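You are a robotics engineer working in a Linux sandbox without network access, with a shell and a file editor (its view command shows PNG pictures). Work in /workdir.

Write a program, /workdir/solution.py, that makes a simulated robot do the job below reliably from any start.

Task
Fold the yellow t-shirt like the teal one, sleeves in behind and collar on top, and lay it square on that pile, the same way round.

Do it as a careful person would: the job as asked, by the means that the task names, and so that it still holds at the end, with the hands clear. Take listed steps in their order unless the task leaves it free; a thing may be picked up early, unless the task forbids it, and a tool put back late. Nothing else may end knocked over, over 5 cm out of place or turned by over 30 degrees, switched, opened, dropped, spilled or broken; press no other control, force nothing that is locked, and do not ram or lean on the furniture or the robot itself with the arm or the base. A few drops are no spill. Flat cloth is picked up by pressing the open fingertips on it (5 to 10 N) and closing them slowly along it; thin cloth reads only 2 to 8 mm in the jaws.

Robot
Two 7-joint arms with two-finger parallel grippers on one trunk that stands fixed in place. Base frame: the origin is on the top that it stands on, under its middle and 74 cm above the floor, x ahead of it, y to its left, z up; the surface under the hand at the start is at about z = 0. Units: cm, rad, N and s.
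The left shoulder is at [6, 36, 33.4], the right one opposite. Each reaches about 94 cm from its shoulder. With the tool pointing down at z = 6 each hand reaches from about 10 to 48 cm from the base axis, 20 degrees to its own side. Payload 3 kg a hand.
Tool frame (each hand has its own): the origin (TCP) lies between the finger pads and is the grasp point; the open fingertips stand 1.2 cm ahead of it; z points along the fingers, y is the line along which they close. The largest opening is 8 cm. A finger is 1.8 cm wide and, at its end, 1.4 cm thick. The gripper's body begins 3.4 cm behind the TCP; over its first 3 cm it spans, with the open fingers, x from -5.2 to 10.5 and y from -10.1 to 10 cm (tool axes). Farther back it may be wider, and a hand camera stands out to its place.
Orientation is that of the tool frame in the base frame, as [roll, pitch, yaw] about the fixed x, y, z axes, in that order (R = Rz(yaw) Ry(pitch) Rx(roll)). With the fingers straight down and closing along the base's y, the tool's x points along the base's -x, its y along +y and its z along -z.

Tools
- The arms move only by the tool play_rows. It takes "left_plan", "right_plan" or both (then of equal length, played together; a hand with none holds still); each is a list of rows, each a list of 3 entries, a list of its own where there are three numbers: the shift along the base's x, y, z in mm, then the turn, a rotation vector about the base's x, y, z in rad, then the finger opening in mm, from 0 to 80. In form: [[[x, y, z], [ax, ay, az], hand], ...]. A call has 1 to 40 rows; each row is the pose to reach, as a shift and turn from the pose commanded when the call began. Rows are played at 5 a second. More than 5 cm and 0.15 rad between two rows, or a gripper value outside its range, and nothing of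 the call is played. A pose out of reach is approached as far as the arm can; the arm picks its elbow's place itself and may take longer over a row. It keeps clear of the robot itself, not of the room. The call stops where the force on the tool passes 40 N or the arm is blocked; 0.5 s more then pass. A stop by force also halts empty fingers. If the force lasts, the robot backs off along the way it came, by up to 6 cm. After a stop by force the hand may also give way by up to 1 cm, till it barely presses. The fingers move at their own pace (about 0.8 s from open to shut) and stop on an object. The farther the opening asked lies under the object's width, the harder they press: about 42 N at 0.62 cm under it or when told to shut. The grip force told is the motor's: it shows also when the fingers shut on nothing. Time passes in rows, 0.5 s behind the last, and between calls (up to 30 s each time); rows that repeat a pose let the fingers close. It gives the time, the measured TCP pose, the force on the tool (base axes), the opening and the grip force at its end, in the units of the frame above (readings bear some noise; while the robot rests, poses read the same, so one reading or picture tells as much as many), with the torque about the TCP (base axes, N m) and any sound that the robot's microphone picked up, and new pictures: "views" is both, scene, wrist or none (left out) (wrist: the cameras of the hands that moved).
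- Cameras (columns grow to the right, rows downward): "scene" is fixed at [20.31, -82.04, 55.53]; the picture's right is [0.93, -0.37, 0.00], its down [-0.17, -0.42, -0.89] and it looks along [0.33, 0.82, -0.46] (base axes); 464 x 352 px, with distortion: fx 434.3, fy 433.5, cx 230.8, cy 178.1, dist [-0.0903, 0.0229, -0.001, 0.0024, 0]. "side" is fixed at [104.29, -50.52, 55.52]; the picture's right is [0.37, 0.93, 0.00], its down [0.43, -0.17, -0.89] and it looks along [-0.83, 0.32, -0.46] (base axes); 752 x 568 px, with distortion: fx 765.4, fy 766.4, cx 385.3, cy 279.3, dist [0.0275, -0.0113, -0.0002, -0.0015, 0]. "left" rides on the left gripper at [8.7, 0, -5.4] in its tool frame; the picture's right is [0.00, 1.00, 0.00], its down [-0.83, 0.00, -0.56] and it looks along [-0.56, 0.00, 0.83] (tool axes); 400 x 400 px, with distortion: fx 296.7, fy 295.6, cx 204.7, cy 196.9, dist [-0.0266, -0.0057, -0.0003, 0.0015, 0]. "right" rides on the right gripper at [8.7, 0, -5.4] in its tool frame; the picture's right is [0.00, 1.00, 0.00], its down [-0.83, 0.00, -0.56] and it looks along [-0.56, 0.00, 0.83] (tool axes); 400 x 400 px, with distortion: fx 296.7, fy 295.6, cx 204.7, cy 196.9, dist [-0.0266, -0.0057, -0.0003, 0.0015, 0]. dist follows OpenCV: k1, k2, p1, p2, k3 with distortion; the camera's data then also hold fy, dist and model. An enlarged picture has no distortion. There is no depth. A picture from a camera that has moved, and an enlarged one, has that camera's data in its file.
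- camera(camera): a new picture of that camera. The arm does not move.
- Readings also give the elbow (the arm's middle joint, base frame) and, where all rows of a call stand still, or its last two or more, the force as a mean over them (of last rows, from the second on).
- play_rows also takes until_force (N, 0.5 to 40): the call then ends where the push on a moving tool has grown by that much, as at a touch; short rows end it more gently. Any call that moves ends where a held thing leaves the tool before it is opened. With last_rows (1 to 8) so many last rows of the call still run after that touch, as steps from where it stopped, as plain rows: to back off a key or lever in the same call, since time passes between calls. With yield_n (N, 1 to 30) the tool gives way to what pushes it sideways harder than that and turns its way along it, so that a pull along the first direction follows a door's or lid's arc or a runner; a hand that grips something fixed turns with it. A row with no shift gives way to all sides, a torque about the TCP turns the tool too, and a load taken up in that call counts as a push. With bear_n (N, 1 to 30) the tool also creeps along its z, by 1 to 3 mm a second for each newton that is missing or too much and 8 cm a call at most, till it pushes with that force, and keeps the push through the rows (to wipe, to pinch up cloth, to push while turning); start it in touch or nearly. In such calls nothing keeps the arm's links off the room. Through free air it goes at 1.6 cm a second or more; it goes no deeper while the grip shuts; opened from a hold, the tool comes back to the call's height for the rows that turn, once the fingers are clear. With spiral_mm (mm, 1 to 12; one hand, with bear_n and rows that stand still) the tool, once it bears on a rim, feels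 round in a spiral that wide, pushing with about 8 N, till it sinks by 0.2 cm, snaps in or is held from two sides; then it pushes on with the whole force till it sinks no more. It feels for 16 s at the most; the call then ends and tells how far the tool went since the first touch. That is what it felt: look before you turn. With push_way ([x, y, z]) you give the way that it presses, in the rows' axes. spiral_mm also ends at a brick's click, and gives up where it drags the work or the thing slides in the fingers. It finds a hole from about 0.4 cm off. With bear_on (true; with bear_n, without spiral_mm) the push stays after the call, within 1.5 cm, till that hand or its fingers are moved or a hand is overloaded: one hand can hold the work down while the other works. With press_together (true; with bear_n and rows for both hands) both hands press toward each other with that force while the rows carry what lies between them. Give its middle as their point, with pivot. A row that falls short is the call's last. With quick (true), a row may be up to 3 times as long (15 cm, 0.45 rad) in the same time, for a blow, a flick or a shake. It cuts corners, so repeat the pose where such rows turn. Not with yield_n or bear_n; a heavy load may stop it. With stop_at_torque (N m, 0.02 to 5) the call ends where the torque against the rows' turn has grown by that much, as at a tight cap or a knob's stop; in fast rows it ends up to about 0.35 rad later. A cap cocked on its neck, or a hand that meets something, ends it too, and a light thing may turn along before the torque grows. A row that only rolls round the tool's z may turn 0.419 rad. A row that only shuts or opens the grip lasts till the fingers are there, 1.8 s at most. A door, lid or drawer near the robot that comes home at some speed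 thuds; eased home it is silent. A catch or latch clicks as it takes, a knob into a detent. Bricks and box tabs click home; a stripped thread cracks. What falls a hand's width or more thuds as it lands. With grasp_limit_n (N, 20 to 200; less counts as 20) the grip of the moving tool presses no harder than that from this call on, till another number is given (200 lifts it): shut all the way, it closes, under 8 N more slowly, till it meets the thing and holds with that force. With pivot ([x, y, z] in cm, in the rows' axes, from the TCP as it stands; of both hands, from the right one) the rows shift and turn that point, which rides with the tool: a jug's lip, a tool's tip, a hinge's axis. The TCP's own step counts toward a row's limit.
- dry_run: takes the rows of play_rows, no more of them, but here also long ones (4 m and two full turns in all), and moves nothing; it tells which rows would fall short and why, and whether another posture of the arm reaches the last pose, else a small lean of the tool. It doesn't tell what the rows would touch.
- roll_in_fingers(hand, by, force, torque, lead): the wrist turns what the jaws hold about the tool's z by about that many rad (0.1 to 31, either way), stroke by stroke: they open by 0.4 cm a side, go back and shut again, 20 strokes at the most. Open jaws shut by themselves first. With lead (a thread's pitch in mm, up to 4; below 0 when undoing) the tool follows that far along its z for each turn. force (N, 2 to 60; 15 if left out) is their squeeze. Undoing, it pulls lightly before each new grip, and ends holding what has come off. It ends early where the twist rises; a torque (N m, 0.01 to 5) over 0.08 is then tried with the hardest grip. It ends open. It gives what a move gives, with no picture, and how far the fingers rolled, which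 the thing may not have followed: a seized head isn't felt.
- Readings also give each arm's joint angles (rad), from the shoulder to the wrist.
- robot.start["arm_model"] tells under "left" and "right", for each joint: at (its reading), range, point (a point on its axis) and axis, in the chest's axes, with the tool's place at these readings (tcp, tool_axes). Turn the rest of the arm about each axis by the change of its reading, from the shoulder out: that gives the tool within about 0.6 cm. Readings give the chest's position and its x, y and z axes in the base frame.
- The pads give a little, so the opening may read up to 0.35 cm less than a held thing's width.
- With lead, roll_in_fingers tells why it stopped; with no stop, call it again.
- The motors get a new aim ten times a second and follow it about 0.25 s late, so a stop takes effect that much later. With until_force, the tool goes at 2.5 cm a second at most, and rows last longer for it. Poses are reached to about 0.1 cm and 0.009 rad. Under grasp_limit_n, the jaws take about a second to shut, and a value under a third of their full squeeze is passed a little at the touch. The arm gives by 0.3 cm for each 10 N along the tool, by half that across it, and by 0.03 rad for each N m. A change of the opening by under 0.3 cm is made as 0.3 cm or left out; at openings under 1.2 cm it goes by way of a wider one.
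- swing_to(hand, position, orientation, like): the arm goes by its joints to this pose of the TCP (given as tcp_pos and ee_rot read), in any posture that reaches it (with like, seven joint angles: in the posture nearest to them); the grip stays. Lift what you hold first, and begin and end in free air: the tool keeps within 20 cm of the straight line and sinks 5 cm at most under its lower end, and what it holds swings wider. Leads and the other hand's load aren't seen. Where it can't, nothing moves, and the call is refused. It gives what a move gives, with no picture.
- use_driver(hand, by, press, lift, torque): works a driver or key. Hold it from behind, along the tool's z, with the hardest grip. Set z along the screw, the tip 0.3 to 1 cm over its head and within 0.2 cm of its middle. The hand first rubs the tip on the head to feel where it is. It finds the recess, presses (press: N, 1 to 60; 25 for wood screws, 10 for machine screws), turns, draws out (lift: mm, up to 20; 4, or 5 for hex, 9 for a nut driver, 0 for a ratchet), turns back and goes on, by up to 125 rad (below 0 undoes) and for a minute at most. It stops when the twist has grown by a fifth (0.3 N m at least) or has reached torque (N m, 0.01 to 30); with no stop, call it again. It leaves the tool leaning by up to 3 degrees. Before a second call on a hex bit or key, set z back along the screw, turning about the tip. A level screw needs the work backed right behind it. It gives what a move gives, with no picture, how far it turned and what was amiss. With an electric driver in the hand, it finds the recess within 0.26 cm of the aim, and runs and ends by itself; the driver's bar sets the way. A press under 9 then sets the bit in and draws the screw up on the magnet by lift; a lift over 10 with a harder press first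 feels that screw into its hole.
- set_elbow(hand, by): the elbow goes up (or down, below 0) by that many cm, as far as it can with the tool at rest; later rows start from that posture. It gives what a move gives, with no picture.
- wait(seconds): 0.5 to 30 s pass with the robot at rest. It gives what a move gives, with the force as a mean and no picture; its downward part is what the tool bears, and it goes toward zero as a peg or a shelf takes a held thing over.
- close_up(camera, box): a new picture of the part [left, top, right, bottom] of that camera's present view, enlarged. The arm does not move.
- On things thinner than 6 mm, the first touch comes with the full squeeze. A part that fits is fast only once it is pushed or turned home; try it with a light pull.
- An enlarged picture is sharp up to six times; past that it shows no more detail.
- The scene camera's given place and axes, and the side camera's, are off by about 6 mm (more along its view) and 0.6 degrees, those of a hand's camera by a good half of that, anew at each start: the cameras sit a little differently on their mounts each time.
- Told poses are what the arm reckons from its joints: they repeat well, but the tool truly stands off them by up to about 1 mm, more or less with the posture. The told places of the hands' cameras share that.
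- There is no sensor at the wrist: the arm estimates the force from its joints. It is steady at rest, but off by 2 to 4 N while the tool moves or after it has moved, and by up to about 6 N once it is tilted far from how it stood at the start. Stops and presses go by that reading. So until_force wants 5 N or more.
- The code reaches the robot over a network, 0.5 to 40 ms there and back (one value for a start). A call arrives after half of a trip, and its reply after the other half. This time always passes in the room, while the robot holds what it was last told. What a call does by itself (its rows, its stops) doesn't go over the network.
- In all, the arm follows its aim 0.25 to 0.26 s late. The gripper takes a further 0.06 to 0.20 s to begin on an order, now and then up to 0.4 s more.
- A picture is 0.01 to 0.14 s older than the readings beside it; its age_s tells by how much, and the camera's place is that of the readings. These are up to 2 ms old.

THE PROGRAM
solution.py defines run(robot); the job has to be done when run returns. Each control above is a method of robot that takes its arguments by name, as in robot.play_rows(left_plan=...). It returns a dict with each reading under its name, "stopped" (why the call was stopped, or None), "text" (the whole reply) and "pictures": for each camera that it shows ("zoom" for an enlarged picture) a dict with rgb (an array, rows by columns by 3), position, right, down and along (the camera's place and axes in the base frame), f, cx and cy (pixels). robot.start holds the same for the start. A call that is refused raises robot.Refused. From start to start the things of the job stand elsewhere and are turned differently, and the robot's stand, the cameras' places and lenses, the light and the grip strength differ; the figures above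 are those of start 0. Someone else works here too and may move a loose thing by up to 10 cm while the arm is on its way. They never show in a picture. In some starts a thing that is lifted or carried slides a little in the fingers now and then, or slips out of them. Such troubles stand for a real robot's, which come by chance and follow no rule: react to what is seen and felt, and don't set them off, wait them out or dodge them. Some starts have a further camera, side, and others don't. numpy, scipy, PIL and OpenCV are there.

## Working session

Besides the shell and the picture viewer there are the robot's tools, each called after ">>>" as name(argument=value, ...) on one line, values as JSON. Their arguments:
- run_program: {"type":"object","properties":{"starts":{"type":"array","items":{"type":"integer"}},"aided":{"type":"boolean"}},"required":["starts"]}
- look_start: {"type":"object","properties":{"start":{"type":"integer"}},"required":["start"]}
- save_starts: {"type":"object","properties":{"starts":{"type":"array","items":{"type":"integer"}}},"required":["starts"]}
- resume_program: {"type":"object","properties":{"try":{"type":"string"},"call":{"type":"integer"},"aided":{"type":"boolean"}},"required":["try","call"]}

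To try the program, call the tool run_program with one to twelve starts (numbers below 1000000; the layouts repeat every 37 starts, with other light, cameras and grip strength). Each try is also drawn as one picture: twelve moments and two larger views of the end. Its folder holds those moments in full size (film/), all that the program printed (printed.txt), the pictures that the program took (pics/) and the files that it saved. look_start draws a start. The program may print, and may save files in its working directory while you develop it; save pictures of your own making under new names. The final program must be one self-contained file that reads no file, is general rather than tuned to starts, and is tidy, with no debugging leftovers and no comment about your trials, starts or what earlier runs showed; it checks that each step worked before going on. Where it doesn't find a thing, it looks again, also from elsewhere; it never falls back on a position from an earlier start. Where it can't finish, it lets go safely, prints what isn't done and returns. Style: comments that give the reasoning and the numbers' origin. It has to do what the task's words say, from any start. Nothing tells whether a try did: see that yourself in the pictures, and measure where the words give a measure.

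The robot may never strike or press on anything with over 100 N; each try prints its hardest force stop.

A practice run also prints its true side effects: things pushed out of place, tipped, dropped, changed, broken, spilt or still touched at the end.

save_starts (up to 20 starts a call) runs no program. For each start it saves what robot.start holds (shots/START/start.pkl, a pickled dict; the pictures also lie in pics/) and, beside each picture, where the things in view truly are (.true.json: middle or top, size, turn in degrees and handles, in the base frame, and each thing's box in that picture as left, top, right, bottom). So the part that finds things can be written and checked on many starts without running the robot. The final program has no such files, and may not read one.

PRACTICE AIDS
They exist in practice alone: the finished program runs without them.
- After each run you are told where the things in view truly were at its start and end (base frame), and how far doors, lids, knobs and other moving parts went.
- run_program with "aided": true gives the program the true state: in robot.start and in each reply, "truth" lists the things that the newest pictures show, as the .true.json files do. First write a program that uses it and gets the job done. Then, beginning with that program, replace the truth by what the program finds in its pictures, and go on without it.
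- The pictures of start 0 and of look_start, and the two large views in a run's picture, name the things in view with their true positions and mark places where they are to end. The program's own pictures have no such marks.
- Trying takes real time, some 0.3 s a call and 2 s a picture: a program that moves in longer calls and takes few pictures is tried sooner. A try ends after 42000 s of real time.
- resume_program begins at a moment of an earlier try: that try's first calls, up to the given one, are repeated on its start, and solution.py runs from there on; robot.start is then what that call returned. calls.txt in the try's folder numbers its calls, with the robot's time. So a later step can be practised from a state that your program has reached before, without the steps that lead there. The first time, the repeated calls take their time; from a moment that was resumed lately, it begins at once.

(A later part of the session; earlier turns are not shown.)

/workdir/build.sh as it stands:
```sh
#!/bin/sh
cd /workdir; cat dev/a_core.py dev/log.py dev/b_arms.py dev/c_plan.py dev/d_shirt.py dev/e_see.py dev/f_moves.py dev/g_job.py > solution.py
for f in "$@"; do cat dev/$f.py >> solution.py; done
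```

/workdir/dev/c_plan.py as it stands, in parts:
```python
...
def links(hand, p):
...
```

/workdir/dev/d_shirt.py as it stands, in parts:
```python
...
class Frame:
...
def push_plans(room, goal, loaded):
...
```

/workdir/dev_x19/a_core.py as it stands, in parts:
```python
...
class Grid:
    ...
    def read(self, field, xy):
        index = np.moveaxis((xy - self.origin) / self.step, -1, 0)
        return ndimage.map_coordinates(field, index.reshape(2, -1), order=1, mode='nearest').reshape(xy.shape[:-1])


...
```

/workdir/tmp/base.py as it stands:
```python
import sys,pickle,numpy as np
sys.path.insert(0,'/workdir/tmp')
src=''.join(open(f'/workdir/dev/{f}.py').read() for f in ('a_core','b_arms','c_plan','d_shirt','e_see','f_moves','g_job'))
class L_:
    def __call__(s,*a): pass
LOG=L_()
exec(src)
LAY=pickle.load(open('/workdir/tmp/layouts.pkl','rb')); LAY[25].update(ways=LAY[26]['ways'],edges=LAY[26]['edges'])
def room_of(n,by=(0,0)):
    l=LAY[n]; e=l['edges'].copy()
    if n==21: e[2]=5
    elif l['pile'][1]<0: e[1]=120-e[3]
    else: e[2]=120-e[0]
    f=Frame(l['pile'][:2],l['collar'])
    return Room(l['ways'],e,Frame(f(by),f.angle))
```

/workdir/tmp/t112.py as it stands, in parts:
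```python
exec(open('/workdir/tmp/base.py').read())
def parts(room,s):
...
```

```bash
cd /workdir; cat tmp/mock.py | head -90; cat dev/air.py; ls shots | tr '\n' ' '
```

```text
import sys,os,pickle,time,numpy as np,cv2
from scipy.spatial.transform import Rotation as R
sys.path.insert(0,'/workdir')
L=pickle.load(open('/workdir/tmp/layouts.pkl','rb')); L[25].update(ways=L[26]['ways'],edges=L[26]['edges'])
class Refused(Exception): pass
class Mock:
    Refused=Refused; mock=True
    def __init__(s,n,sol):
        s.sol=sol; d=pickle.load(open(f'/workdir/shots/{n%37}/start.pkl','rb')); s.l=L[n%37]; s.t=0
        s.e=s.l['edges'].copy()
        if n%37==21: s.e[2]=5
        elif s.l['pile'][1]<0: s.e[1]=120-s.e[3]
        else: s.e[2]=120-s.e[0]
        s.p={h:np.array(d[h+'_tcp_pos']) for h in('left','right')}; s.r={h:R.from_euler('xyz',d[h+'_ee_rot']) for h in s.p}; s.w={h:8.0 for h in s.p}
        s.poly=np.array(s.l['heap']['corners'])[:,:2]; s.start=d
    def pic(s,h):
        M=s.r[h].as_matrix(); c=dict(position=s.p[h]+M@[8.7,0,-5.4],right=M@[0,1,0],down=M@[-.829,0,-.56],along=M@[-.56,0,.829],f=296.7,cx=200,cy=200)
        v,u=np.indices((400,400)); d=c['along']+((u-c['cx'])/c['f'])[...,None]*c['right']+((v-c['cy'])/c['f'])[...,None]*c['down']
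        P=(c['position']+d*(-c['position'][2]/np.minimum(d[...,2:],-1e-3)))[...,:2]
        im=np.zeros((400,400,3),np.uint8); im[:]=(120,100,80); im[(P@s.l['ways'].T<s.e).all(-1)]=(90,120,95)
        def fill(poly,z,col):
            Q=(c['position']+d*((z-c['position'][2])/np.minimum(d[...,2:],-1e-3)))[...,:2]
            m=np.zeros((1600,1600),np.uint8); cv2.fillPoly(m,[np.int32(np.round((np.array(poly)+80)*10))],1)
            q=((Q+80)*10).astype(np.float32); im[cv2.remap(m,q[...,0],q[...,1],cv2.INTER_NEAREST)>0]=col
        fill(s.sol.Frame(s.l['pile'],s.l['collar'])(s.sol.PILE_OUTLINE),4,(40,120,125)); fill(s.poly,0.3,(190,160,50))
        return dict(c,rgb=im)
    def reply(s,cams=()):
        o=dict(time_s=s.t,stopped=None,text='',pictures={h:s.pic(h) for h in cams})
        for h in s.p: o.update({h+'_tcp_pos':s.p[h].round(2).tolist(),h+'_ee_rot':s.r[h].as_euler('xyz').tolist(),h+'_width':s.w[h],h+'_force':[0,0,0],h+'_elbow':[0,0,0]})
        return o
    def dry_run(s,**k):
        assert all(len(v)<=40 for v in k.values()); return dict(text='every row is in reach')
    def camera(s,camera): return s.reply([camera])
    def wait(s,seconds): s.t+=seconds; return s.reply()
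    def swing_to(s,hand,position,orientation,like): s.p[hand]=np.array(position); s.r[hand]=R.from_euler('xyz',orientation); s.t+=2; return s.reply()
    def play_rows(s,views=None,**k):
        hs=[h for h in s.p if h+'_plan' in k]
        for h in hs:
            rows=k[h+'_plan']; assert 1<=len(rows)<=40
            last=(np.zeros(3),R.identity())
            for a,b,g in rows:
                a=np.array(a)/10; b=R.from_rotvec(b); assert 0<=g<=80
                assert np.linalg.norm(a-last[0])<=5 and (b*last[1].inv()).magnitude()<=0.15,('row',a-last[0],(b*last[1].inv()).magnitude())
                last=(a,b)
            s.p[h]=s.p[h]+a; s.r[h]=b*s.r[h]; s.w[h]=max(g/10,0.4)
            if 'bear_n' in k: s.p[h][2]-=0.3
        s.t+=len(rows)*0.2+0.5+(2.5 if 'bear_n' in k else 0)
        return s.reply(hs if views in('wrist','both') else ())
def go(n):
    d=f'/workdir/tmp/mock/x_start{n}'; os.makedirs(d,exist_ok=True); os.chdir(d)
    if os.path.exists('log.txt'): os.remove('log.txt')
    sys.modules.pop('solution',None); import solution
    m=Mock(n,solution); t=time.time(); solution.run(m); print(n,'sim',round(m.t),'cpu',round(time.time()-t,1))
if __name__=='__main__':
    for n in sys.argv[1:]: go(int(n))


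# ---- practice only: a virtual shirt, to test the arms' motions without waking the cloth ----
import sys
def _stack():
    fr=sys._getframe(1); names={}
    while fr: names.setdefault(fr.f_code.co_name,fr.f_locals); fr=fr.f_back
    return names
class Virtual:
    poly=None; red=None; n=0; job=None
def _pic(arms,h):
    p=arms.now(h); M=attitude(p).as_matrix(); room=Virtual.job.room
    c=dict(position=p[:3]+M@[8.7,0,-5.4],right=M@[0,1,0],down=M@[-.829,0,-.56],along=M@[-.56,0,.829],f=296.7,cx=200,cy=200)
    v,u=np.indices((400,400)); d=c['along']+((u-c['cx'])/c['f'])[...,None]*c['right']+((v-c['cy'])/c['f'])[...,None]*c['down']
    im=np.zeros((400,400,3),np.uint8); im[:]=(90,120,95)
    def fill(poly,z,col,where=None):
        Q=(c['position']+d*((z-c['position'][2])/np.minimum(d[...,2:],-1e-3)))[...,:2]
        m=np.zeros((1000,1000),np.uint8); cv2.fillPoly(m,[np.int32(np.round((np.array(poly)+90)*5*8))],1,shift=3)
        q=((Q+90)*5).astype(np.float32); hit=cv2.remap(m,q[...,0],q[...,1],cv2.INTER_NEAREST)>0
        if where: hit&=where(Q)
        im[hit]=col
    fill(room.pile(PILE_OUTLINE),3.8,(40,120,125))
    for poly,col in ((Virtual.poly,(190,160,50)),(Virtual.red,(200,40,30))):
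        if poly is not None:
            fill(poly,0.6,col,lambda Q:room.off_pile(Q)>-0.5); fill(poly,4.7,col,lambda Q:room.off_pile(Q)<1)
    return dict(c,rgb=im)
_picture,_release,_width,_survey=Arms.picture,Worker.release,Arms.width,Job.survey
def picture(self,camera):
    if Virtual.poly is None: return _picture(self,camera)
    LOG.last={}; names=_stack()
    if 'shake_out' in names and 'watch' in names:
        Virtual.poly,Virtual.red=names['shake_out']['frame']([(-5,0),(5,2),(4,30),(-4,30)]),None
    return _pic(self,camera)
def release(self,hands,onward=None):
    _release(self,hands,onward); names=_stack(); H=HALF_OUTLINE; V=Virtual
    if 'recover' in names or 'put_down' in names or V.poly is None: return
    red=[(-3,-12),(3,-12),(3,-18),(-3,-18)]; V.red=None
    if 'shake_out' in names:
        site=names['shake_out']['site']; f=site.frame; V.n+=1; short=site.lay.pinches[0,1]+12.9; V.up=START%2==0
        if START%3==0 and V.n==1: V.poly=f([(-16,-30+short),(16,-30+short),(16,-14),(23,1),(-23,1),(-16,-14)])
        else:
            pts=np.r_[H[6:0:-1],H[:10]*[-1,1]]-[4,-27]; pts=np.c_[pts@[0.785,0.62],short-pts@[-0.62,0.785]]
            V.poly=f(np.r_[[(24.5,1),(24.5,-3)],pts[1:],[(-24.5,-1),(-24.5,1)]])
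            if V.up: V.red=f([(3,-10),(7,-10),(7,-6),(3,-6)])
    elif 'lay_by_end' in names:
        l=names['lay_by_end']; F=l['site'].frame; V.up=True; V.poly=F(mirrored(H))
        if V.up: V.red=F(red)
    elif 'lay_on_side' in names:
        F=self.berth; V.poly=F(np.r_[H*[-1,1],[(FOLDS[0],-43),(FOLDS[1],-2)],H[4::-1]]); V.up=False
        if V.up: V.red=F(red)
    elif 'fold_far_side' in names:
        V.poly=names['fold_far_side']['frame'](mirrored(np.r_[H[:5],[(FOLDS[1],-2),(FOLDS[0],-43)]]))
    elif 'fold_in_half' in names:
        f=names['fold_in_half']['frame']; V.poly=Frame(f([0,-10.6]),f.angle)(PILE_OUTLINE*0.93)
    elif 'transfer' in names: V.poly=self.room.pile(PILE_OUTLINE); V.red=self.room.pile(np.array(red)+[0,12])
def survey(self):
    if Virtual.poly is not None: return Shape(self.look(self.centre),self.centre,0.5)
    shape=_survey(self); Virtual.job=self
    if hasattr(self.arms.robot,'mock'): Virtual.poly=shape.outline; return shape
    c=shape.points.mean(0); h=min(HANDS,key=lambda h:length(c-BASE[h])); room=self.room
    self.swing({OTHER[h]:PARKED[OTHER[h]][0]}); yaw=middle_yaw(h,c)
    self.arms.swing(h,pose(c,20,yaw)); self.arms.move({h:pose(c,6,yaw,grip=80)},{h:pose(c,2.5,yaw,grip=80),'speed':8},{h:pose(c,2.5,yaw)})
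    k=np.argmin(room.edges-c@room.ways.T+100*((room.ways@(c-BASE[h]))<0)+100*(room.ways@(room.pile.origin-c)>15)); out=c+room.ways[k]*(room.edges[k]-c@room.ways[k]+20)
    self.arms.move({h:pose(c,30,yaw)},{h:pose(out,30,yaw)},{h:pose(out,30,yaw,grip=80)}); self.arms.reading=self.arms.robot.wait(seconds=1)
    LOG('DROPPED'); Virtual.poly=shape.outline
    return shape
_push=Worker.push_pile
def push_pile(self,goal,loaded):
    _push(self,goal,loaded)
    if loaded: Virtual.poly=self.room.pile(PILE_OUTLINE); Virtual.red=None
Worker.push_pile=push_pile
Arms.picture,Worker.release,Job.survey=picture,release,survey
Arms.width=lambda self,h:max(_width(self,h),0.3)
Shape.change=lambda *a:0
Log.shot=lambda *a:None
0 1 10 100 101 102 103 104 105 106 107 108 109 11 110 111 112 113 114 115 116 117 118 119 12 120 121 122 123 124 125 126 127 128 129 13 130 131 133 134 135 136 137 138 139 14 15 16 17 18 19 2 20 21 22 23 24 25 26 27 28 29 3 30 31 32 33 34 35 36 37 38 39 4 5 6 67 7 8 9 
```

```bash
cd /workdir; ./build.sh x17 air; (OMP_NUM_THREADS=1 python tmp/mock.py 337 344 351 352 355 335 & OMP_NUM_THREADS=1 python tmp/mock.py 369 348 360 338 346 354; wait); for s in 337 344 351 352 355 369 348 360 335 338 346 354; do echo == $s; grep -E '^(waiting|docks|SETBACK|END |FAILED|PUSH |SIDE|plan cost|NoWay)' tmp/mock/x_start$s/log.txt | sed -E 's/plan cost ([0-9.]+) extra ([0-9.]+).*/pc \1\/\2/' | cut -c1-70 | tr '\n' ';'; echo; done
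```

```text
337 sim 189 cpu 27.6
344 sim 188 cpu 26.3
351 sim 188 cpu 28.6
352 sim 188 cpu 29.6
355 sim 185 cpu 30.0
335 sim 212 cpu 71.8
369 sim 190 cpu 29.3
348 sim 188 cpu 28.5
360 sim 191 cpu 30.2
338 sim 198 cpu 72.4
346 sim 210 cpu 71.1
354 sim 172 cpu 35.5
== 337
docks [(4.6, [-0.0, 18.0]), (4.9, [0.0, 15.0]), (5.1, [-0.0, 21.0]), (;waiting [0.0, 0.0] 4.9;NoWay lay_on_side no place to take the cloth to;NoWay lay_by_hem no place to take the cloth to;NoWay lay_by_shoulders no place to take the cloth to;pc 0.55/0.47;pc 0.52/0.44;NoWay lay_on_side no place to take the cloth to;NoWay lay_by_hem no place to take the cloth to;pc 1.36/1.11;END LAY shoulders [30.27, -11.0] 150 drag 7;pc 2.35/2.03;SIDE berth [40.0, -6.0] 140 1 drag 4 last True;pc 0.16/0.0;pc 0.18/0.0;pc 2.98/0.82;PUSH right [-0.0, 18.0] lean 0.53 yaw -3.14 at [-0.66, -12.69];pc 0.4/0.07;pc 0.53/0.22;PUSH right [-0.03, -18.03] lean 0.45 yaw 0.0 at [0.0, 12.69];END done;
== 344
docks [(5.1, [-0.0, 18.0]), (5.2, [0.0, 21.0]), (5.3, [-0.0, 24.0]), (;waiting [0.0, 0.0] 5.01;NoWay lay_on_side no place to take the cloth to;NoWay lay_by_hem no place to take the cloth to;NoWay lay_by_shoulders no place to take the cloth to;pc 0.41/0.41;pc 0.46/0.38;NoWay lay_on_side no place to take the cloth to;NoWay lay_by_hem no place to take the cloth to;pc 1.8/1.73;END LAY shoulders [41.73, -17.0] 330 drag 7;pc 2.39/2.21;SIDE berth [40.0, -4.0] 140 1 drag 4 last True;pc 0.05/0.0;pc 0.18/0.0;pc 14.37/0.82;PUSH right [-0.0, 18.0] lean 0.53 yaw -3.14 at [-0.66, -12.69];pc 0.4/0.07;pc 0.53/0.22;PUSH right [-0.05, -18.03] lean 0.45 yaw 0.0 at [0.0, 12.69];END done;
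== 351
docks [(5.1, [0.0, 18.0]), (5.2, [0.0, 21.0]), (5.3, [-0.0, 24.0]), (5;waiting [0.0, 0.0] 4.8;NoWay lay_on_side no place to take the cloth to;NoWay lay_by_hem no place to take the cloth to;NoWay lay_by_shoulders no place to take the cloth to;pc 0.56/0.56;pc 0.62/0.56;NoWay lay_on_side no place to take the cloth to;pc 1.27/1.03;END LAY hem [34.87, -16.5] 150 drag 7;pc 2.42/2.33;SIDE berth [30.0, -10.0] 150 -1 drag 14 last True;pc 0.01/0.0;pc 0.41/0.0;pc 11.7/0.83;PUSH right [0.0, 18.0] lean 0.53 yaw 3.14 at [-0.66, -12.69];pc 0.6/0.07;pc 0.53/0.22;PUSH right [-0.04, -18.04] lean 0.45 yaw 0.0 at [0.0, 12.69];END done;
== 352
docks [(4.1, [0.0, 15.0]), (4.2, [-0.0, 18.0]), (4.9, [-0.0, 12.0]), (;waiting [0.0, 0.0] 4.42;NoWay lay_on_side no place to take the cloth to;NoWay lay_by_hem no place to take the cloth to;NoWay lay_by_shoulders no place to take the cloth to;pc 0.39/0.39;pc 0.45/0.39;NoWay lay_on_side no place to take the cloth to;NoWay lay_by_hem no place to take the cloth to;pc 1.56/1.49;END LAY shoulders [41.73, -15.0] 330 drag 7;pc 2.24/2.08;SIDE berth [42.0, -6.0] 140 1 drag 4 last True;pc 0.06/0.0;pc 0.19/0.0;pc 2.4/0.83;PUSH right [0.0, 15.0] lean 0.53 yaw -3.14 at [-0.66, -12.69];pc 0.31/0.07;pc 0.53/0.22;PUSH right [0.08, -15.05] lean 0.45 yaw 0.0 at [-0.0, 12.69];END done;
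== 355
docks [(4.5, [-0.0, 18.0]), (4.5, [0.0, 15.0]), (5.2, [-0.0, 21.0]), (;waiting [0.0, 0.0] 4.64;NoWay lay_on_side no place to take the cloth to;NoWay lay_by_hem no place to take the cloth to;NoWay lay_by_shoulders no place to take the cloth to;pc 0.34/0.34;pc 0.41/0.34;NoWay lay_on_side no place to take the cloth to;NoWay lay_by_hem no place to take the cloth to;pc 1.27/0.92;END LAY shoulders [28.12, -11.32] 160 drag 11;pc 2.85/2.06;SIDE berth [42.0, -6.0] 140 1 drag 4 last True;pc 0.06/0.0;pc 0.19/0.0;pc 2.71/0.83;PUSH right [0.0, 15.0] lean 0.53 yaw -3.14 at [-0.66, -12.69];pc 0.31/0.07;pc 0.53/0.22;PUSH right [-0.01, -15.04] lean 0.45 yaw 0.0 at [-0.0, 12.69];END done;
== 369
docks [(5.1, [0.0, 18.0]), (5.2, [-0.0, 21.0]), (5.3, [0.0, 24.0]), (5;waiting [0.0, 0.0] 4.78;NoWay lay_on_side no place to take the cloth to;NoWay lay_by_hem no place to take the cloth to;NoWay lay_by_shoulders no place to take the cloth to;pc 0.34/0.34;pc 0.39/0.3;NoWay lay_on_side no place to take the cloth to;pc 1.27/1.03;END LAY hem [37.06, -9.66] 340 drag 7;pc 2.34/2.2;SIDE berth [40.0, -2.0] 140 1 drag 4 last True;pc 0.02/0.0;pc 0.18/0.0;pc 4.58/0.82;PUSH right [0.0, 18.0] lean 0.53 yaw -3.14 at [-0.66, -12.69];pc 0.31/0.07;pc 0.53/0.22;PUSH right [-0.04, -18.04] lean 0.45 yaw 0.0 at [0.0, 12.69];END done;
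== 348
docks [(1.6, [-0.0, 18.0]), (1.7, [-0.0, 21.0]), (1.8, [0.0, 15.0]), (;waiting [0.0, 0.0] 7.06;NoWay lay_on_side no place to take the cloth to;NoWay lay_by_hem no place to take the cloth to;NoWay lay_by_shoulders no place to take the cloth to;pc 0.79/0.78;pc 0.84/0.57;NoWay lay_on_side no place to take the cloth to;pc 1.63/1.15;END LAY hem [36.77, -20.64] 140 drag 11;pc 2.93/2.54;SIDE berth [40.0, -10.0] 130 1 drag 4 last True;pc 0.33/0.0;pc 0.24/0.0;pc 0.0/0.0;PUSH right [-0.0, 18.0] lean 0.0 yaw 0.0 at [0.0, -12.15];pc 0.33/0.08;pc 0.53/0.22;PUSH right [0.05, -18.03] lean 0.45 yaw 0.0 at [-0.0, 12.69];END done;
== 360
docks [(3.2, [0.0, 15.0]), (3.2, [-0.0, 18.0]), (3.7, [0.0, 21.0]), (4;waiting [0.0, 0.0] 4.8;NoWay lay_on_side no place to take the cloth to;NoWay lay_by_hem no place to take the cloth to;NoWay lay_by_shoulders no place to take the cloth to;pc 0.5/0.48;pc 0.53/0.48;NoWay lay_on_side no place to take the cloth to;pc 1.38/1.05;END LAY hem [36.87, -18.5] 150 drag 11;pc 2.2/1.62;SIDE berth [42.0, -6.0] 130 1 drag 9 last True;pc 0.04/0.0;pc 0.19/0.0;pc 1.55/0.83;PUSH right [0.0, 15.0] lean 0.53 yaw -3.14 at [-0.66, -12.69];pc 0.33/0.07;pc 0.53/0.22;PUSH right [-0.04, -15.02] lean 0.45 yaw 0.0 at [0.0, 12.69];END done;
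== 335
docks [(0.2, [0.0, 0.0]), (0.9, [3.0, -0.0]), (0.9, [-3.0, 0.0]), (1.0;waiting [0.0, 0.0] 41.34;docks [(1.2, [0.0, 0.0]), (1.8, [-3.0, 0.0]), (1.8, [-6.0, 0.0]), (1.9;waiting [-30.0, 0.0] 19.35;docks [(0.5, [0.0, 0.0]), (1.0, [6.0, -0.0]), (1.0, [3.0, -0.0]), (1.0;waiting [12.0, 0.0] 20.11;pc 0.0/0.0;PUSH left [-30.0, 0.0] lean 0.0 yaw 1.57 at [10.15, -0.0];NoWay lay_on_side no place to take the cloth to;NoWay lay_by_hem no place to take the cloth to;NoWay lay_by_shoulders no place to take the cloth to;pc 3.62/2.76;pc 2.89/2.72;NoWay lay_on_side no place to take the cloth to;NoWay lay_by_hem no place to take the cloth to;pc 4.58/4.28;END LAY shoulders [32.47, 15.29] 140 drag 11;pc 10.47/9.87;SIDE berth [46.0, 22.0] 320 -1 drag 9 last True;pc 0.53/0.0;pc 0.63/0.0;pc 0.4/0.0;PUSH left [17.97, 0.08] lean 0.0 yaw 1.57 at [-10.15, -0.0];pc 0.57/0.08;pc 0.59/0.22;PUSH left [11.98, -0.0] lean 0.45 yaw 1.57 at [-10.69, 0.0];END done;
== 338
docks [(0.3, [0.0, 0.0]), (0.9, [-3.0, 0.0]), (1.0, [3.0, 0.0]), (1.0,;waiting [0.0, 0.0] 17.01;docks [(1.3, [0.0, 0.0]), (1.7, [-12.0, 0.0]), (1.7, [-9.0, -0.0]), (1;waiting [-48.0, -0.0] 14.91;docks [(0.5, [0.0, 0.0]), (1.1, [3.0, 0.0]), (1.1, [6.0, 0.0]), (1.2, ;waiting [12.0, 0.0] 9.65;pc 0.0/0.0;PUSH left [12.0, 0.0] lean 0.0 yaw 1.57 at [-10.15, -0.0];NoWay lay_on_side no place to take the cloth to;NoWay lay_by_hem no place to take the cloth to;NoWay lay_by_shoulders no place to take the cloth to;pc 0.9/0.88;pc 0.95/0.84;NoWay lay_on_side no place to take the cloth to;NoWay lay_by_hem no place to take the cloth to;pc 2.26/2.13;END LAY shoulders [39.53, 19.29] 40 drag 7;pc 6.59/5.86;SIDE berth [38.0, 6.0] 40 1 drag 4 last True;pc 0.89/0.0;pc 0.44/0.0;pc 0.0/0.0;PUSH left [-6.02, 0.02] lean 0.0 yaw -1.57 at [10.15, 0.0];pc 0.43/0.13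;pc 0.54/0.22;PUSH left [-6.05, 0.0] lean 0.45 yaw -1.57 at [10.69, 0.0];END done;
== 346
docks [(0.2, [0.0, 0.0]), (0.8, [-3.0, -0.0]), (0.9, [3.0, 0.0]), (1.0;waiting [0.0, 0.0] 35.57;docks [(1.1, [0.0, 0.0]), (1.7, [-6.0, -0.0]), (1.7, [-3.0, -0.0]), (1;waiting [-30.0, -0.0] 13.08;docks [(0.5, [0.0, 0.0]), (1.0, [3.0, 0.0]), (1.0, [6.0, 0.0]), (1.0, ;waiting [15.0, 0.0] 14.94;pc 0.0/0.0;PUSH left [-30.0, -0.0] lean 0.0 yaw 1.57 at [10.15, 0.0];NoWay lay_on_side no place to take the cloth to;NoWay lay_by_hem no place to take the cloth to;NoWay lay_by_shoulders no place to take the cloth to;pc 1.56/1.48;pc 1.61/1.45;NoWay lay_on_side no place to take the cloth to;NoWay lay_by_hem no place to take the cloth to;pc 3.76/3.63;END LAY shoulders [41.73, 17.0] 330 drag 3;pc 6.51/6.16;SIDE berth [46.0, 24.0] 320 -1 drag 9 last True;pc 0.61/0.0;pc 0.88/0.0;pc 0.33/0.0;PUSH left [15.01, 0.02] lean 0.0 yaw 1.57 at [-10.15, -0.0];pc 0.64/0.09;pc 0.72/0.22;PUSH left [14.99, 0.04] lean 0.45 yaw 1.57 at [-10.69, -0.0];END done;
== 354
docks [(0.2, [0.0, 0.0]), (0.9, [-3.0, -0.0]), (0.9, [3.0, 0.0]), (1.0;waiting [0.0, 0.0] 3.94;NoWay lay_on_side no place to take the cloth to;NoWay lay_by_hem no place to take the cloth to;NoWay lay_by_shoulders no place to take the cloth to;pc 0.4/0.1;pc 0.18/0.16;NoWay lay_on_side no place to take the cloth to;pc 0.71/0.41;END LAY hem [34.34, -10.94] 110 drag 11;pc 2.97/2.91;SIDE berth [34.0, -10.0] 110 -1 drag 14 last True;pc 0.02/0.0;pc 0.71/0.0;pc 0.99/0.13;END done;
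```

```bash
cd /workdir; cat > tmp/t125.py <<'EOF'
exec(open('/workdir/tmp/base.py').read().replace('/workdir/dev/','/workdir/'+__import__('sys').argv[1]+'/'))
for n in (4,11,17,18,19,20,22,36):
    r=room_of(n); goal=Frame(r.pile([0,18]),r.pile.angle)
    pl=sorted(push_plans(r,goal,False),key=lambda p:p.cost)
    out=[]
    for p in pl[:2]:
        h=p.moving[0]; P=np.array([s[h] for s in p.stops]); sp,span=links(h,P)
        out.append(f"{p.cost:.1f} {h} lean {P[0,4:6].round(2)} yaw {P[0,3]:.1f} g{P[0,6]} span {span[:2].round(1)} own {p.costs[h][:,0,0].round(1)} meet {p.meeting.min():.2f}")
    print(n,r.pile.origin.round(1),round(np.degrees(r.pile.angle)),'\n    '+'\n    '.join(out))
EOF
python tmp/t125.py dev; python tmp/t125.py dev_x19 | head -12; grep -h -E '^PUSH' runs/02[2-9]_start*/log.txt runs/030*/log.txt | grep -v PUSHED | grep 'lean 0.53' | wc -l; grep -l 'lean 0.53' runs/*/log.txt
```

```text
4 [ 26.1 -46.5] 46 
    3.1 right lean [0.11 0.52] yaw -2.3 g0.0 span [25.9 24.8] own [0.9 0.5 1.  2.5 3. ] meet 0.00
    81.0 right lean [0.31 0.32] yaw -2.3 g80.0 span [22.3 21.1] own [  1.1   3.   43.8 117.3  56.2] meet 0.00
11 [ 25.7 -44.3] 44 
    14.7 right lean [0.13 0.51] yaw -2.4 g0.0 span [23.3 22.2] own [ 1.1  1.2  9.  19.4 11.1] meet 0.00
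    472.0 right lean [0.32 0.31] yaw -2.4 g80.0 span [19.8 18.8] own [ 15.6  55.9 501.5 664.2 159.6] meet 0.00
17 [ 25.7 -44.5] 48 
    7.8 right lean [0.09 0.52] yaw -2.3 g0.0 span [24.5 23.4] own [0.9 0.6 3.1 9.5 7.8] meet 0.00
    286.4 right lean [0.3  0.33] yaw -2.3 g80.0 span [21.1 19.9] own [  3.7  13.5 186.9 416.7 157.5] meet 0.00
18 [ 25.7 -44. ] 47 
    12.0 right lean [0.1  0.52] yaw -2.3 g0.0 span [23.8 22.7] own [ 1.   0.9  5.9 15.6 10.5] meet 0.00
    416.4 right lean [0.31 0.33] yaw -2.3 g80.0 span [20.4 19.3] own [  8.   30.1 345.  599.7 180.3] meet 0.00
19 [ 27.  -46.5] 45 
    2.7 right lean [0.12 0.52] yaw -2.4 g0.0 span [25.8 24.7] own [0.9 0.5 0.9 1.8 2.4] meet 0.00
    50.4 right lean [0.32 0.32] yaw -2.4 g80.0 span [22.1 21.1] own [ 1.3  3.3 35.9 72.2 28. ] meet 0.00
20 [ 25.9 -45.5] 45 
    5.5 right lean [0.12 0.52] yaw -2.4 g0.0 span [24.6 23.6] own [0.9 0.6 2.4 6.3 5.4] meet 0.00
    190.1 right lean [0.32 0.32] yaw -2.4 g80.0 span [21.1 20. ] own [  3.4  11.8 140.8 274.5  95.1] meet 0.00
22 [ 26.9 -45.7] 47 
    3.0 right lean [0.1  0.52] yaw -2.3 g0.0 span [25.6 24.6] own [0.9 0.5 1.  2.3 2.8] meet 0.00
    70.9 right lean [0.31 0.33] yaw -2.3 g80.0 span [22.  20.9] own [  1.4   4.   47.6 102.2  40.9] meet 0.00
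36 [ 26.3 -44.9] 48 
    4.5 right lean [0.09 0.52] yaw -2.3 g0.0 span [25.  23.9] own [0.9 0.5 1.8 4.8 4.6] meet 0.00
    153.4 right lean [0.3  0.33] yaw -2.3 g80.0 span [21.5 20.4] own [  2.3   7.7 100.4 222.4  86.9] meet 0.00
4 [ 26.1 -46.5] 46 
    3.1 right lean [0.11 0.52] yaw -2.3 g0.0 span [25.9 24.8] own [0.9 0.5 1.  2.5 3. ] meet 0.00
    81.0 right lean [0.31 0.32] yaw -2.3 g80.0 span [22.3 21.1] own [  1.1   3.   43.8 117.3  56.2] meet 0.00
11 [ 25.7 -44.3] 44 
    14.7 right lean [0.13 0.51] yaw -2.4 g0.0 span [23.3 22.2] own [ 1.1  1.2  9.  19.4 11.1] meet 0.00
    472.0 right lean [0.32 0.31] yaw -2.4 g80.0 span [19.8 18.8] own [ 15.6  55.9 501.5 664.2 159.6] meet 0.00
17 [ 25.7 -44.5] 48 
    7.8 right lean [0.09 0.52] yaw -2.3 g0.0 span [24.5 23.4] own [0.9 0.6 3.1 9.5 7.8] meet 0.00
    286.4 right lean [0.3  0.33] yaw -2.3 g80.0 span [21.1 19.9] own [  3.7  13.5 186.9 416.7 157.5] meet 0.00
18 [ 25.7 -44. ] 47 
    12.0 right lean [0.1  0.52] yaw -2.3 g0.0 span [23.8 22.7] own [ 1.   0.9  5.9 15.6 10.5] meet 0.00
    416.4 right lean [0.31 0.33] yaw -2.3 g80.0 span [20.4 19.3] own [  8.   30.1 345.  599.7 180.3] meet 0.00
29
runs/022_start30/log.txt
runs/023_start11/log.txt
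runs/023_start17/log.txt
runs/023_start18/log.txt
runs/023_start20/log.txt
runs/023_start30/log.txt
runs/023_start35/log.txt
runs/023_start4/log.txt
runs/027_start41/log.txt
runs/027_start51/log.txt
runs/027_start55/log.txt
runs/027_start56/log.txt
runs/027_start57/log.txt
runs/027_start59/log.txt
runs/027_start67/log.txt
runs/029_start48/log.txt
runs/029_start61/log.txt
runs/029_start64/log.txt
runs/029_start74/log.txt
runs/029_start78/log.txt
runs/029_start92/log.txt
runs/030_start222/log.txt
runs/030_start229/log.txt
runs/030_start239/log.txt
runs/030_start242/log.txt
```

```bash
cd /workdir; ./build.sh x17; python -c "import ast;ast.parse(open('solution.py').read())"; rm -rf dev_x20; cp -r dev dev_x20; df -h /workdir | tail -1
```

```text
/dev/vda        252G  3.2G   78G   4% /
```

>>> run_program(starts=[337,344,351,352,355,369,348,360,335,338,346,354], aided=true)

```text
start 337: the program ran to its end; ended at 312 s after 144 calls; force stops 0; side effects: none; picture: runs/032_start337/film.png
truly, at the start (base frame, cm): yellow t-shirt middle [37.7, -17.4, 2.8], its own corners (two of the hem, then the upper outer ends) [[32.4, -21.1, 0.2], [40.9, -24.4, 0.2], [44.9, -23.8, 0.1], [28.6, -15.6, 0.1]], the middle of its top edge [45.6, -11.0, 0.2], 21% lying open; folded teal t-shirt middle [26.1, -46.5, 3.1], turned -44.0 degrees; folded white t-shirt middle [25.8, -46.4, 1.0], turned -47.0 degrees
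truly, at the end (base frame, cm): yellow t-shirt middle [24.0, -46.7, 5.5], its own corners (two of the hem, then the upper outer ends) [[23.8, -37.3, 4.6], [30.2, -40.6, 4.7], [19.9, -40.9, 5.2], [31.3, -44.0, 6.1]], the middle of its top edge [31.0, -36.8, 4.3], 27% lying open; folded teal t-shirt middle [25.4, -45.2, 3.1], turned -31.0 degrees; folded white t-shirt middle [24.7, -44.5, 1.0], turned -34.0 degrees

start 344: the program ran to its end; ended at 311 s after 135 calls; force stops 0; side effects: none; picture: runs/032_start344/film.png
truly, at the start (base frame, cm): yellow t-shirt middle [43.7, -23.0, 2.8], its own corners (two of the hem, then the upper outer ends) [[37.8, -25.9, 0.2], [45.8, -30.4, 0.2], [49.9, -30.4, 0.1], [34.9, -19.8, 0.1]], the middle of its top edge [52.4, -17.8, 0.2], 21% lying open; folded teal t-shirt middle [25.7, -44.3, 3.1], turned -46.0 degrees; folded white t-shirt middle [25.4, -44.3, 1.0], turned -48.0 degrees
truly, at the end (base frame, cm): yellow t-shirt middle [23.5, -43.9, 5.4], its own corners (two of the hem, then the upper outer ends) [[26.4, -36.4, 4.6], [29.5, -40.0, 4.5], [23.6, -34.9, 6.2], [30.9, -45.2, 5.4]], the middle of its top edge [30.7, -33.4, 4.3], 28% lying open; folded teal t-shirt middle [25.6, -43.3, 3.1], turned -43.0 degrees; folded white t-shirt middle [25.3, -43.0, 1.0], turned -46.0 degrees

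start 351: the program ran to its end; ended at 432 s after 368 calls; force stops 0; side effects: none; picture: runs/032_start351/film.png
truly, at the start (base frame, cm): yellow t-shirt middle [39.7, -16.6, 2.8], its own corners (two of the hem, then the upper outer ends) [[33.2, -17.7, 0.2], [39.5, -24.3, 0.2], [43.4, -25.5, 0.1], [32.2, -11.0, 0.1]], the middle of its top edge [49.6, -14.2, 0.2], 20% lying open; folded teal t-shirt middle [25.7, -44.0, 3.1], turned -43.0 degrees; folded white t-shirt middle [25.3, -43.8, 1.0], turned -45.0 degrees
truly, at the end (base frame, cm): yellow t-shirt middle [31.7, -20.7, 1.0], its own corners (two of the hem, then the upper outer ends) [[47.8, -41.6, 0.6], [48.2, -12.4, 0.6], [17.9, -1.1, 0.7], [44.4, -25.7, 1.4]], the middle of its top edge [22.3, -11.7, 0.6], 49% lying open

start 352: the program ran to its end; ended at 271 s after 124 calls; force stops 0; side effects: none; picture: runs/032_start352/film.png
truly, at the start (base frame, cm): yellow t-shirt middle [45.4, -22.0, 2.8], its own corners (two of the hem, then the upper outer ends) [[38.9, -23.0, 0.2], [45.1, -29.8, 0.2], [49.0, -31.0, 0.1], [38.0, -16.4, 0.1]], the middle of its top edge [55.3, -19.7, 0.2], 21% lying open; folded teal t-shirt middle [27.0, -46.5, 3.1], turned -45.0 degrees; folded white t-shirt middle [26.7, -46.4, 1.0], turned -47.0 degrees
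truly, at the end (base frame, cm): yellow t-shirt middle [25.9, -46.6, 5.4], its own corners (two of the hem, then the upper outer ends) [[25.7, -37.6, 4.9], [33.4, -40.5, 4.7], [22.4, -39.8, 5.6], [32.9, -44.6, 6.3]], the middle of its top edge [34.5, -38.7, 4.3], 27% lying open; folded teal t-shirt middle [26.5, -44.9, 3.1], turned -34.0 degrees; folded white t-shirt middle [25.9, -44.1, 1.0], turned -36.0 degrees

start 355: the program ran to its end; ended at 360 s after 166 calls; force stops 2, the hardest at 40 N; side effects: none; picture: runs/032_start355/film.png
truly, at the start (base frame, cm): yellow t-shirt middle [46.7, -26.9, 2.8], its own corners (two of the hem, then the upper outer ends) [[42.3, -31.9, 0.2], [51.5, -33.0, 0.2], [55.2, -31.4, 0.1], [37.3, -27.4, 0.1]], the middle of its top edge [52.8, -18.8, 0.2], 21% lying open; folded teal t-shirt middle [26.9, -45.7, 3.1], turned -43.0 degrees; folded white t-shirt middle [26.5, -45.6, 1.0], turned -46.0 degrees
truly, at the end (base frame, cm): yellow t-shirt middle [36.9, -23.1, 0.6], its own corners (two of the hem, then the upper outer ends) [[10.2, -12.0, 1.0], [39.9, -7.8, 0.2], [53.4, -39.8, 0.3], [43.9, -4.6, 0.4]], the middle of its top edge [51.5, -29.8, 0.2], 59% lying open

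start 369: the program ran to its end; ended at 346 s after 156 calls; force stops 1, the hardest at 40 N; side effects: none; picture: runs/032_start369/film.png
truly, at the start (base frame, cm): yellow t-shirt middle [38.5, -21.2, 2.8], its own corners (two of the hem, then the upper outer ends) [[33.5, -25.4, 0.2], [42.3, -27.9, 0.2], [46.3, -26.9, 0.1], [29.2, -20.2, 0.1]], the middle of its top edge [45.8, -14.0, 0.2], 21% lying open; folded teal t-shirt middle [26.3, -44.9, 3.1], turned -42.0 degrees; folded white t-shirt middle [25.9, -44.6, 1.0], turned -45.0 degrees
truly, at the end (base frame, cm): yellow t-shirt middle [23.6, -44.7, 5.5], its own corners (two of the hem, then the upper outer ends) [[23.6, -35.9, 5.0], [30.4, -41.4, 5.2], [21.7, -37.7, 6.0], [30.4, -43.0, 6.4]], the middle of its top edge [30.7, -34.3, 4.3], 28% lying open; folded teal t-shirt middle [25.4, -43.5, 3.1], turned -32.0 degrees; folded white t-shirt middle [24.7, -42.8, 1.0], turned -35.0 degrees

start 348: the program ran to its end; ended at 273 s after 121 calls; force stops 0; side effects: none; picture: runs/032_start348/film.png
truly, at the start (base frame, cm): yellow t-shirt middle [46.6, -35.2, 2.8], its own corners (two of the hem, then the upper outer ends) [[40.7, -38.2, 0.2], [48.8, -42.6, 0.2], [52.8, -42.6, 0.1], [37.8, -32.2, 0.1]], the middle of its top edge [55.3, -30.0, 0.2], 20% lying open; folded teal t-shirt middle [31.2, -57.4, 3.1], turned -37.0 degrees; folded white t-shirt middle [30.7, -56.8, 1.0], turned -40.0 degrees
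truly, at the end (base frame, cm): yellow t-shirt middle [31.3, -58.6, 5.5], its own corners (two of the hem, then the upper outer ends) [[32.0, -46.3, 5.0], [38.3, -53.1, 4.9], [28.0, -53.3, 6.0], [37.4, -58.0, 6.3]], the middle of its top edge [38.4, -50.3, 4.3], 25% lying open; folded teal t-shirt middle [32.9, -57.9, 3.1], turned -34.0 degrees; folded white t-shirt middle [32.4, -57.1, 1.0], turned -37.0 degrees

start 360: the program ran to its end; ended at 307 s after 135 calls; force stops 1, the hardest at 40 N; side effects: none; picture: runs/032_start360/film.png
truly, at the start (base frame, cm): yellow t-shirt middle [47.8, -24.8, 2.8], its own corners (two of the hem, then the upper outer ends) [[42.2, -28.2, 0.2], [50.6, -32.0, 0.2], [54.6, -31.6, 0.1], [38.8, -22.4, 0.1]], the middle of its top edge [56.1, -18.8, 0.2], 20% lying open; folded teal t-shirt middle [28.1, -49.0, 3.1], turned -43.0 degrees; folded white t-shirt middle [27.7, -48.8, 1.0], turned -46.0 degrees
truly, at the end (base frame, cm): yellow t-shirt middle [27.1, -49.8, 5.4], its own corners (two of the hem, then the upper outer ends) [[30.1, -40.3, 5.3], [35.5, -46.2, 4.9], [24.1, -45.0, 6.0], [34.0, -48.5, 6.0]], the middle of its top edge [35.4, -41.3, 4.3], 28% lying open; folded teal t-shirt middle [28.5, -48.3, 3.1], turned -40.0 degrees; folded white t-shirt middle [28.2, -47.8, 1.0], turned -42.0 degrees

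start 335: the program ran to its end; ended at 375 s after 195 calls; force stops 2, the hardest at 40 N; side effects: none; picture: runs/032_start335/film.png
truly, at the start (base frame, cm): yellow t-shirt middle [25.2, 30.7, 2.8], its own corners (two of the hem, then the upper outer ends) [[27.8, 24.7, 0.2], [32.8, 32.3, 0.2], [33.0, 36.4, 0.1], [21.6, 22.2, 0.1]], the middle of its top edge [20.6, 39.8, 0.2], 21% lying open; folded teal t-shirt middle [43.6, 10.8, 3.1], turned 43.0 degrees; folded white t-shirt middle [43.6, 10.7, 1.0], turned 40.0 degrees
truly, at the end (base frame, cm): yellow t-shirt middle [45.8, 10.4, 5.5], its own corners (two of the hem, then the upper outer ends) [[35.3, 15.7, 4.8], [41.3, 19.7, 5.1], [41.2, 7.9, 5.8], [48.2, 15.7, 5.9]], the middle of its top edge [39.8, 19.9, 4.6], 24% lying open; folded teal t-shirt middle [44.7, 10.8, 3.1], turned 48.0 degrees; folded white t-shirt middle [44.4, 10.5, 1.0], turned 45.0 degrees

start 338: the program ran to its end; ended at 415 s after 206 calls; force stops 0; side effects: none; picture: runs/032_start338/film.png
truly, at the start (base frame, cm): yellow t-shirt middle [32.6, 47.5, 2.8], its own corners (two of the hem, then the upper outer ends) [[35.8, 41.8, 0.2], [39.9, 50.0, 0.2], [39.6, 54.1, 0.1], [30.0, 38.5, 0.1]], the middle of its top edge [26.9, 55.9, 0.2], 20% lying open; folded teal t-shirt middle [57.5, 30.2, 3.1], turned 50.0 degrees; folded white t-shirt middle [57.1, 29.8, 1.0], turned 47.0 degrees
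truly, at the end (base frame, cm): yellow t-shirt middle [59.3, 29.2, 5.5], its own corners (two of the hem, then the upper outer ends) [[53.0, 33.2, 4.8], [55.8, 39.2, 4.5], [51.7, 26.1, 6.2], [59.4, 37.5, 6.2]], the middle of its top edge [51.8, 38.9, 4.3], 25% lying open; folded teal t-shirt middle [57.8, 30.2, 3.1], turned 54.0 degrees; folded white t-shirt middle [57.7, 30.0, 1.0], turned 52.0 degrees

start 346: the program ran to its end; ended at 291 s after 133 calls; force stops 0; side effects: none; picture: runs/032_start346/film.png
truly, at the start (base frame, cm): yellow t-shirt middle [30.2, 34.6, 2.8], its own corners (two of the hem, then the upper outer ends) [[33.5, 29.0, 0.2], [37.5, 37.3, 0.2], [37.1, 41.3, 0.1], [27.7, 25.6, 0.1]], the middle of its top edge [24.4, 42.9, 0.2], 21% lying open; folded teal t-shirt middle [45.7, 11.0, 3.1], turned 49.0 degrees; folded white t-shirt middle [45.3, 10.6, 1.0], turned 47.0 degrees
truly, at the end (base frame, cm): yellow t-shirt middle [46.3, 10.2, 5.5], its own corners (two of the hem, then the upper outer ends) [[37.2, 12.5, 4.7], [43.5, 18.3, 5.3], [38.3, 10.4, 6.4], [48.0, 18.5, 6.1]], the middle of its top edge [36.5, 17.5, 4.3], 26% lying open; folded teal t-shirt middle [45.0, 10.9, 3.1], turned 48.0 degrees; folded white t-shirt middle [44.8, 10.9, 1.0], turned 48.0 degrees

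start 354: the program ran to its end; ended at 403 s after 425 calls; force stops 1, the hardest at 40 N; side effects: none; picture: runs/032_start354/film.png
truly, at the start (base frame, cm): yellow t-shirt middle [21.5, 14.1, 2.8], its own corners (two of the hem, then the upper outer ends) [[28.0, 13.6, 0.2], [23.4, 21.6, 0.2], [19.9, 23.6, 0.1], [27.4, 6.9, 0.1]], the middle of its top edge [11.3, 14.1, 0.2], 21% lying open; folded teal t-shirt middle [48.4, 26.8, 3.1], turned 94.0 degrees; folded white t-shirt middle [48.4, 26.2, 1.0], turned 92.0 degrees
truly, at the end (base frame, cm): yellow t-shirt middle [34.0, -30.9, 0.5], its own corners (two of the hem, then the upper outer ends) [[16.9, -7.7, 0.4], [41.9, -12.6, 0.2], [49.9, -45.5, 0.2], [45.8, -25.1, 0.5]], the middle of its top edge [36.1, -49.5, 0.6], 61% lying open
```

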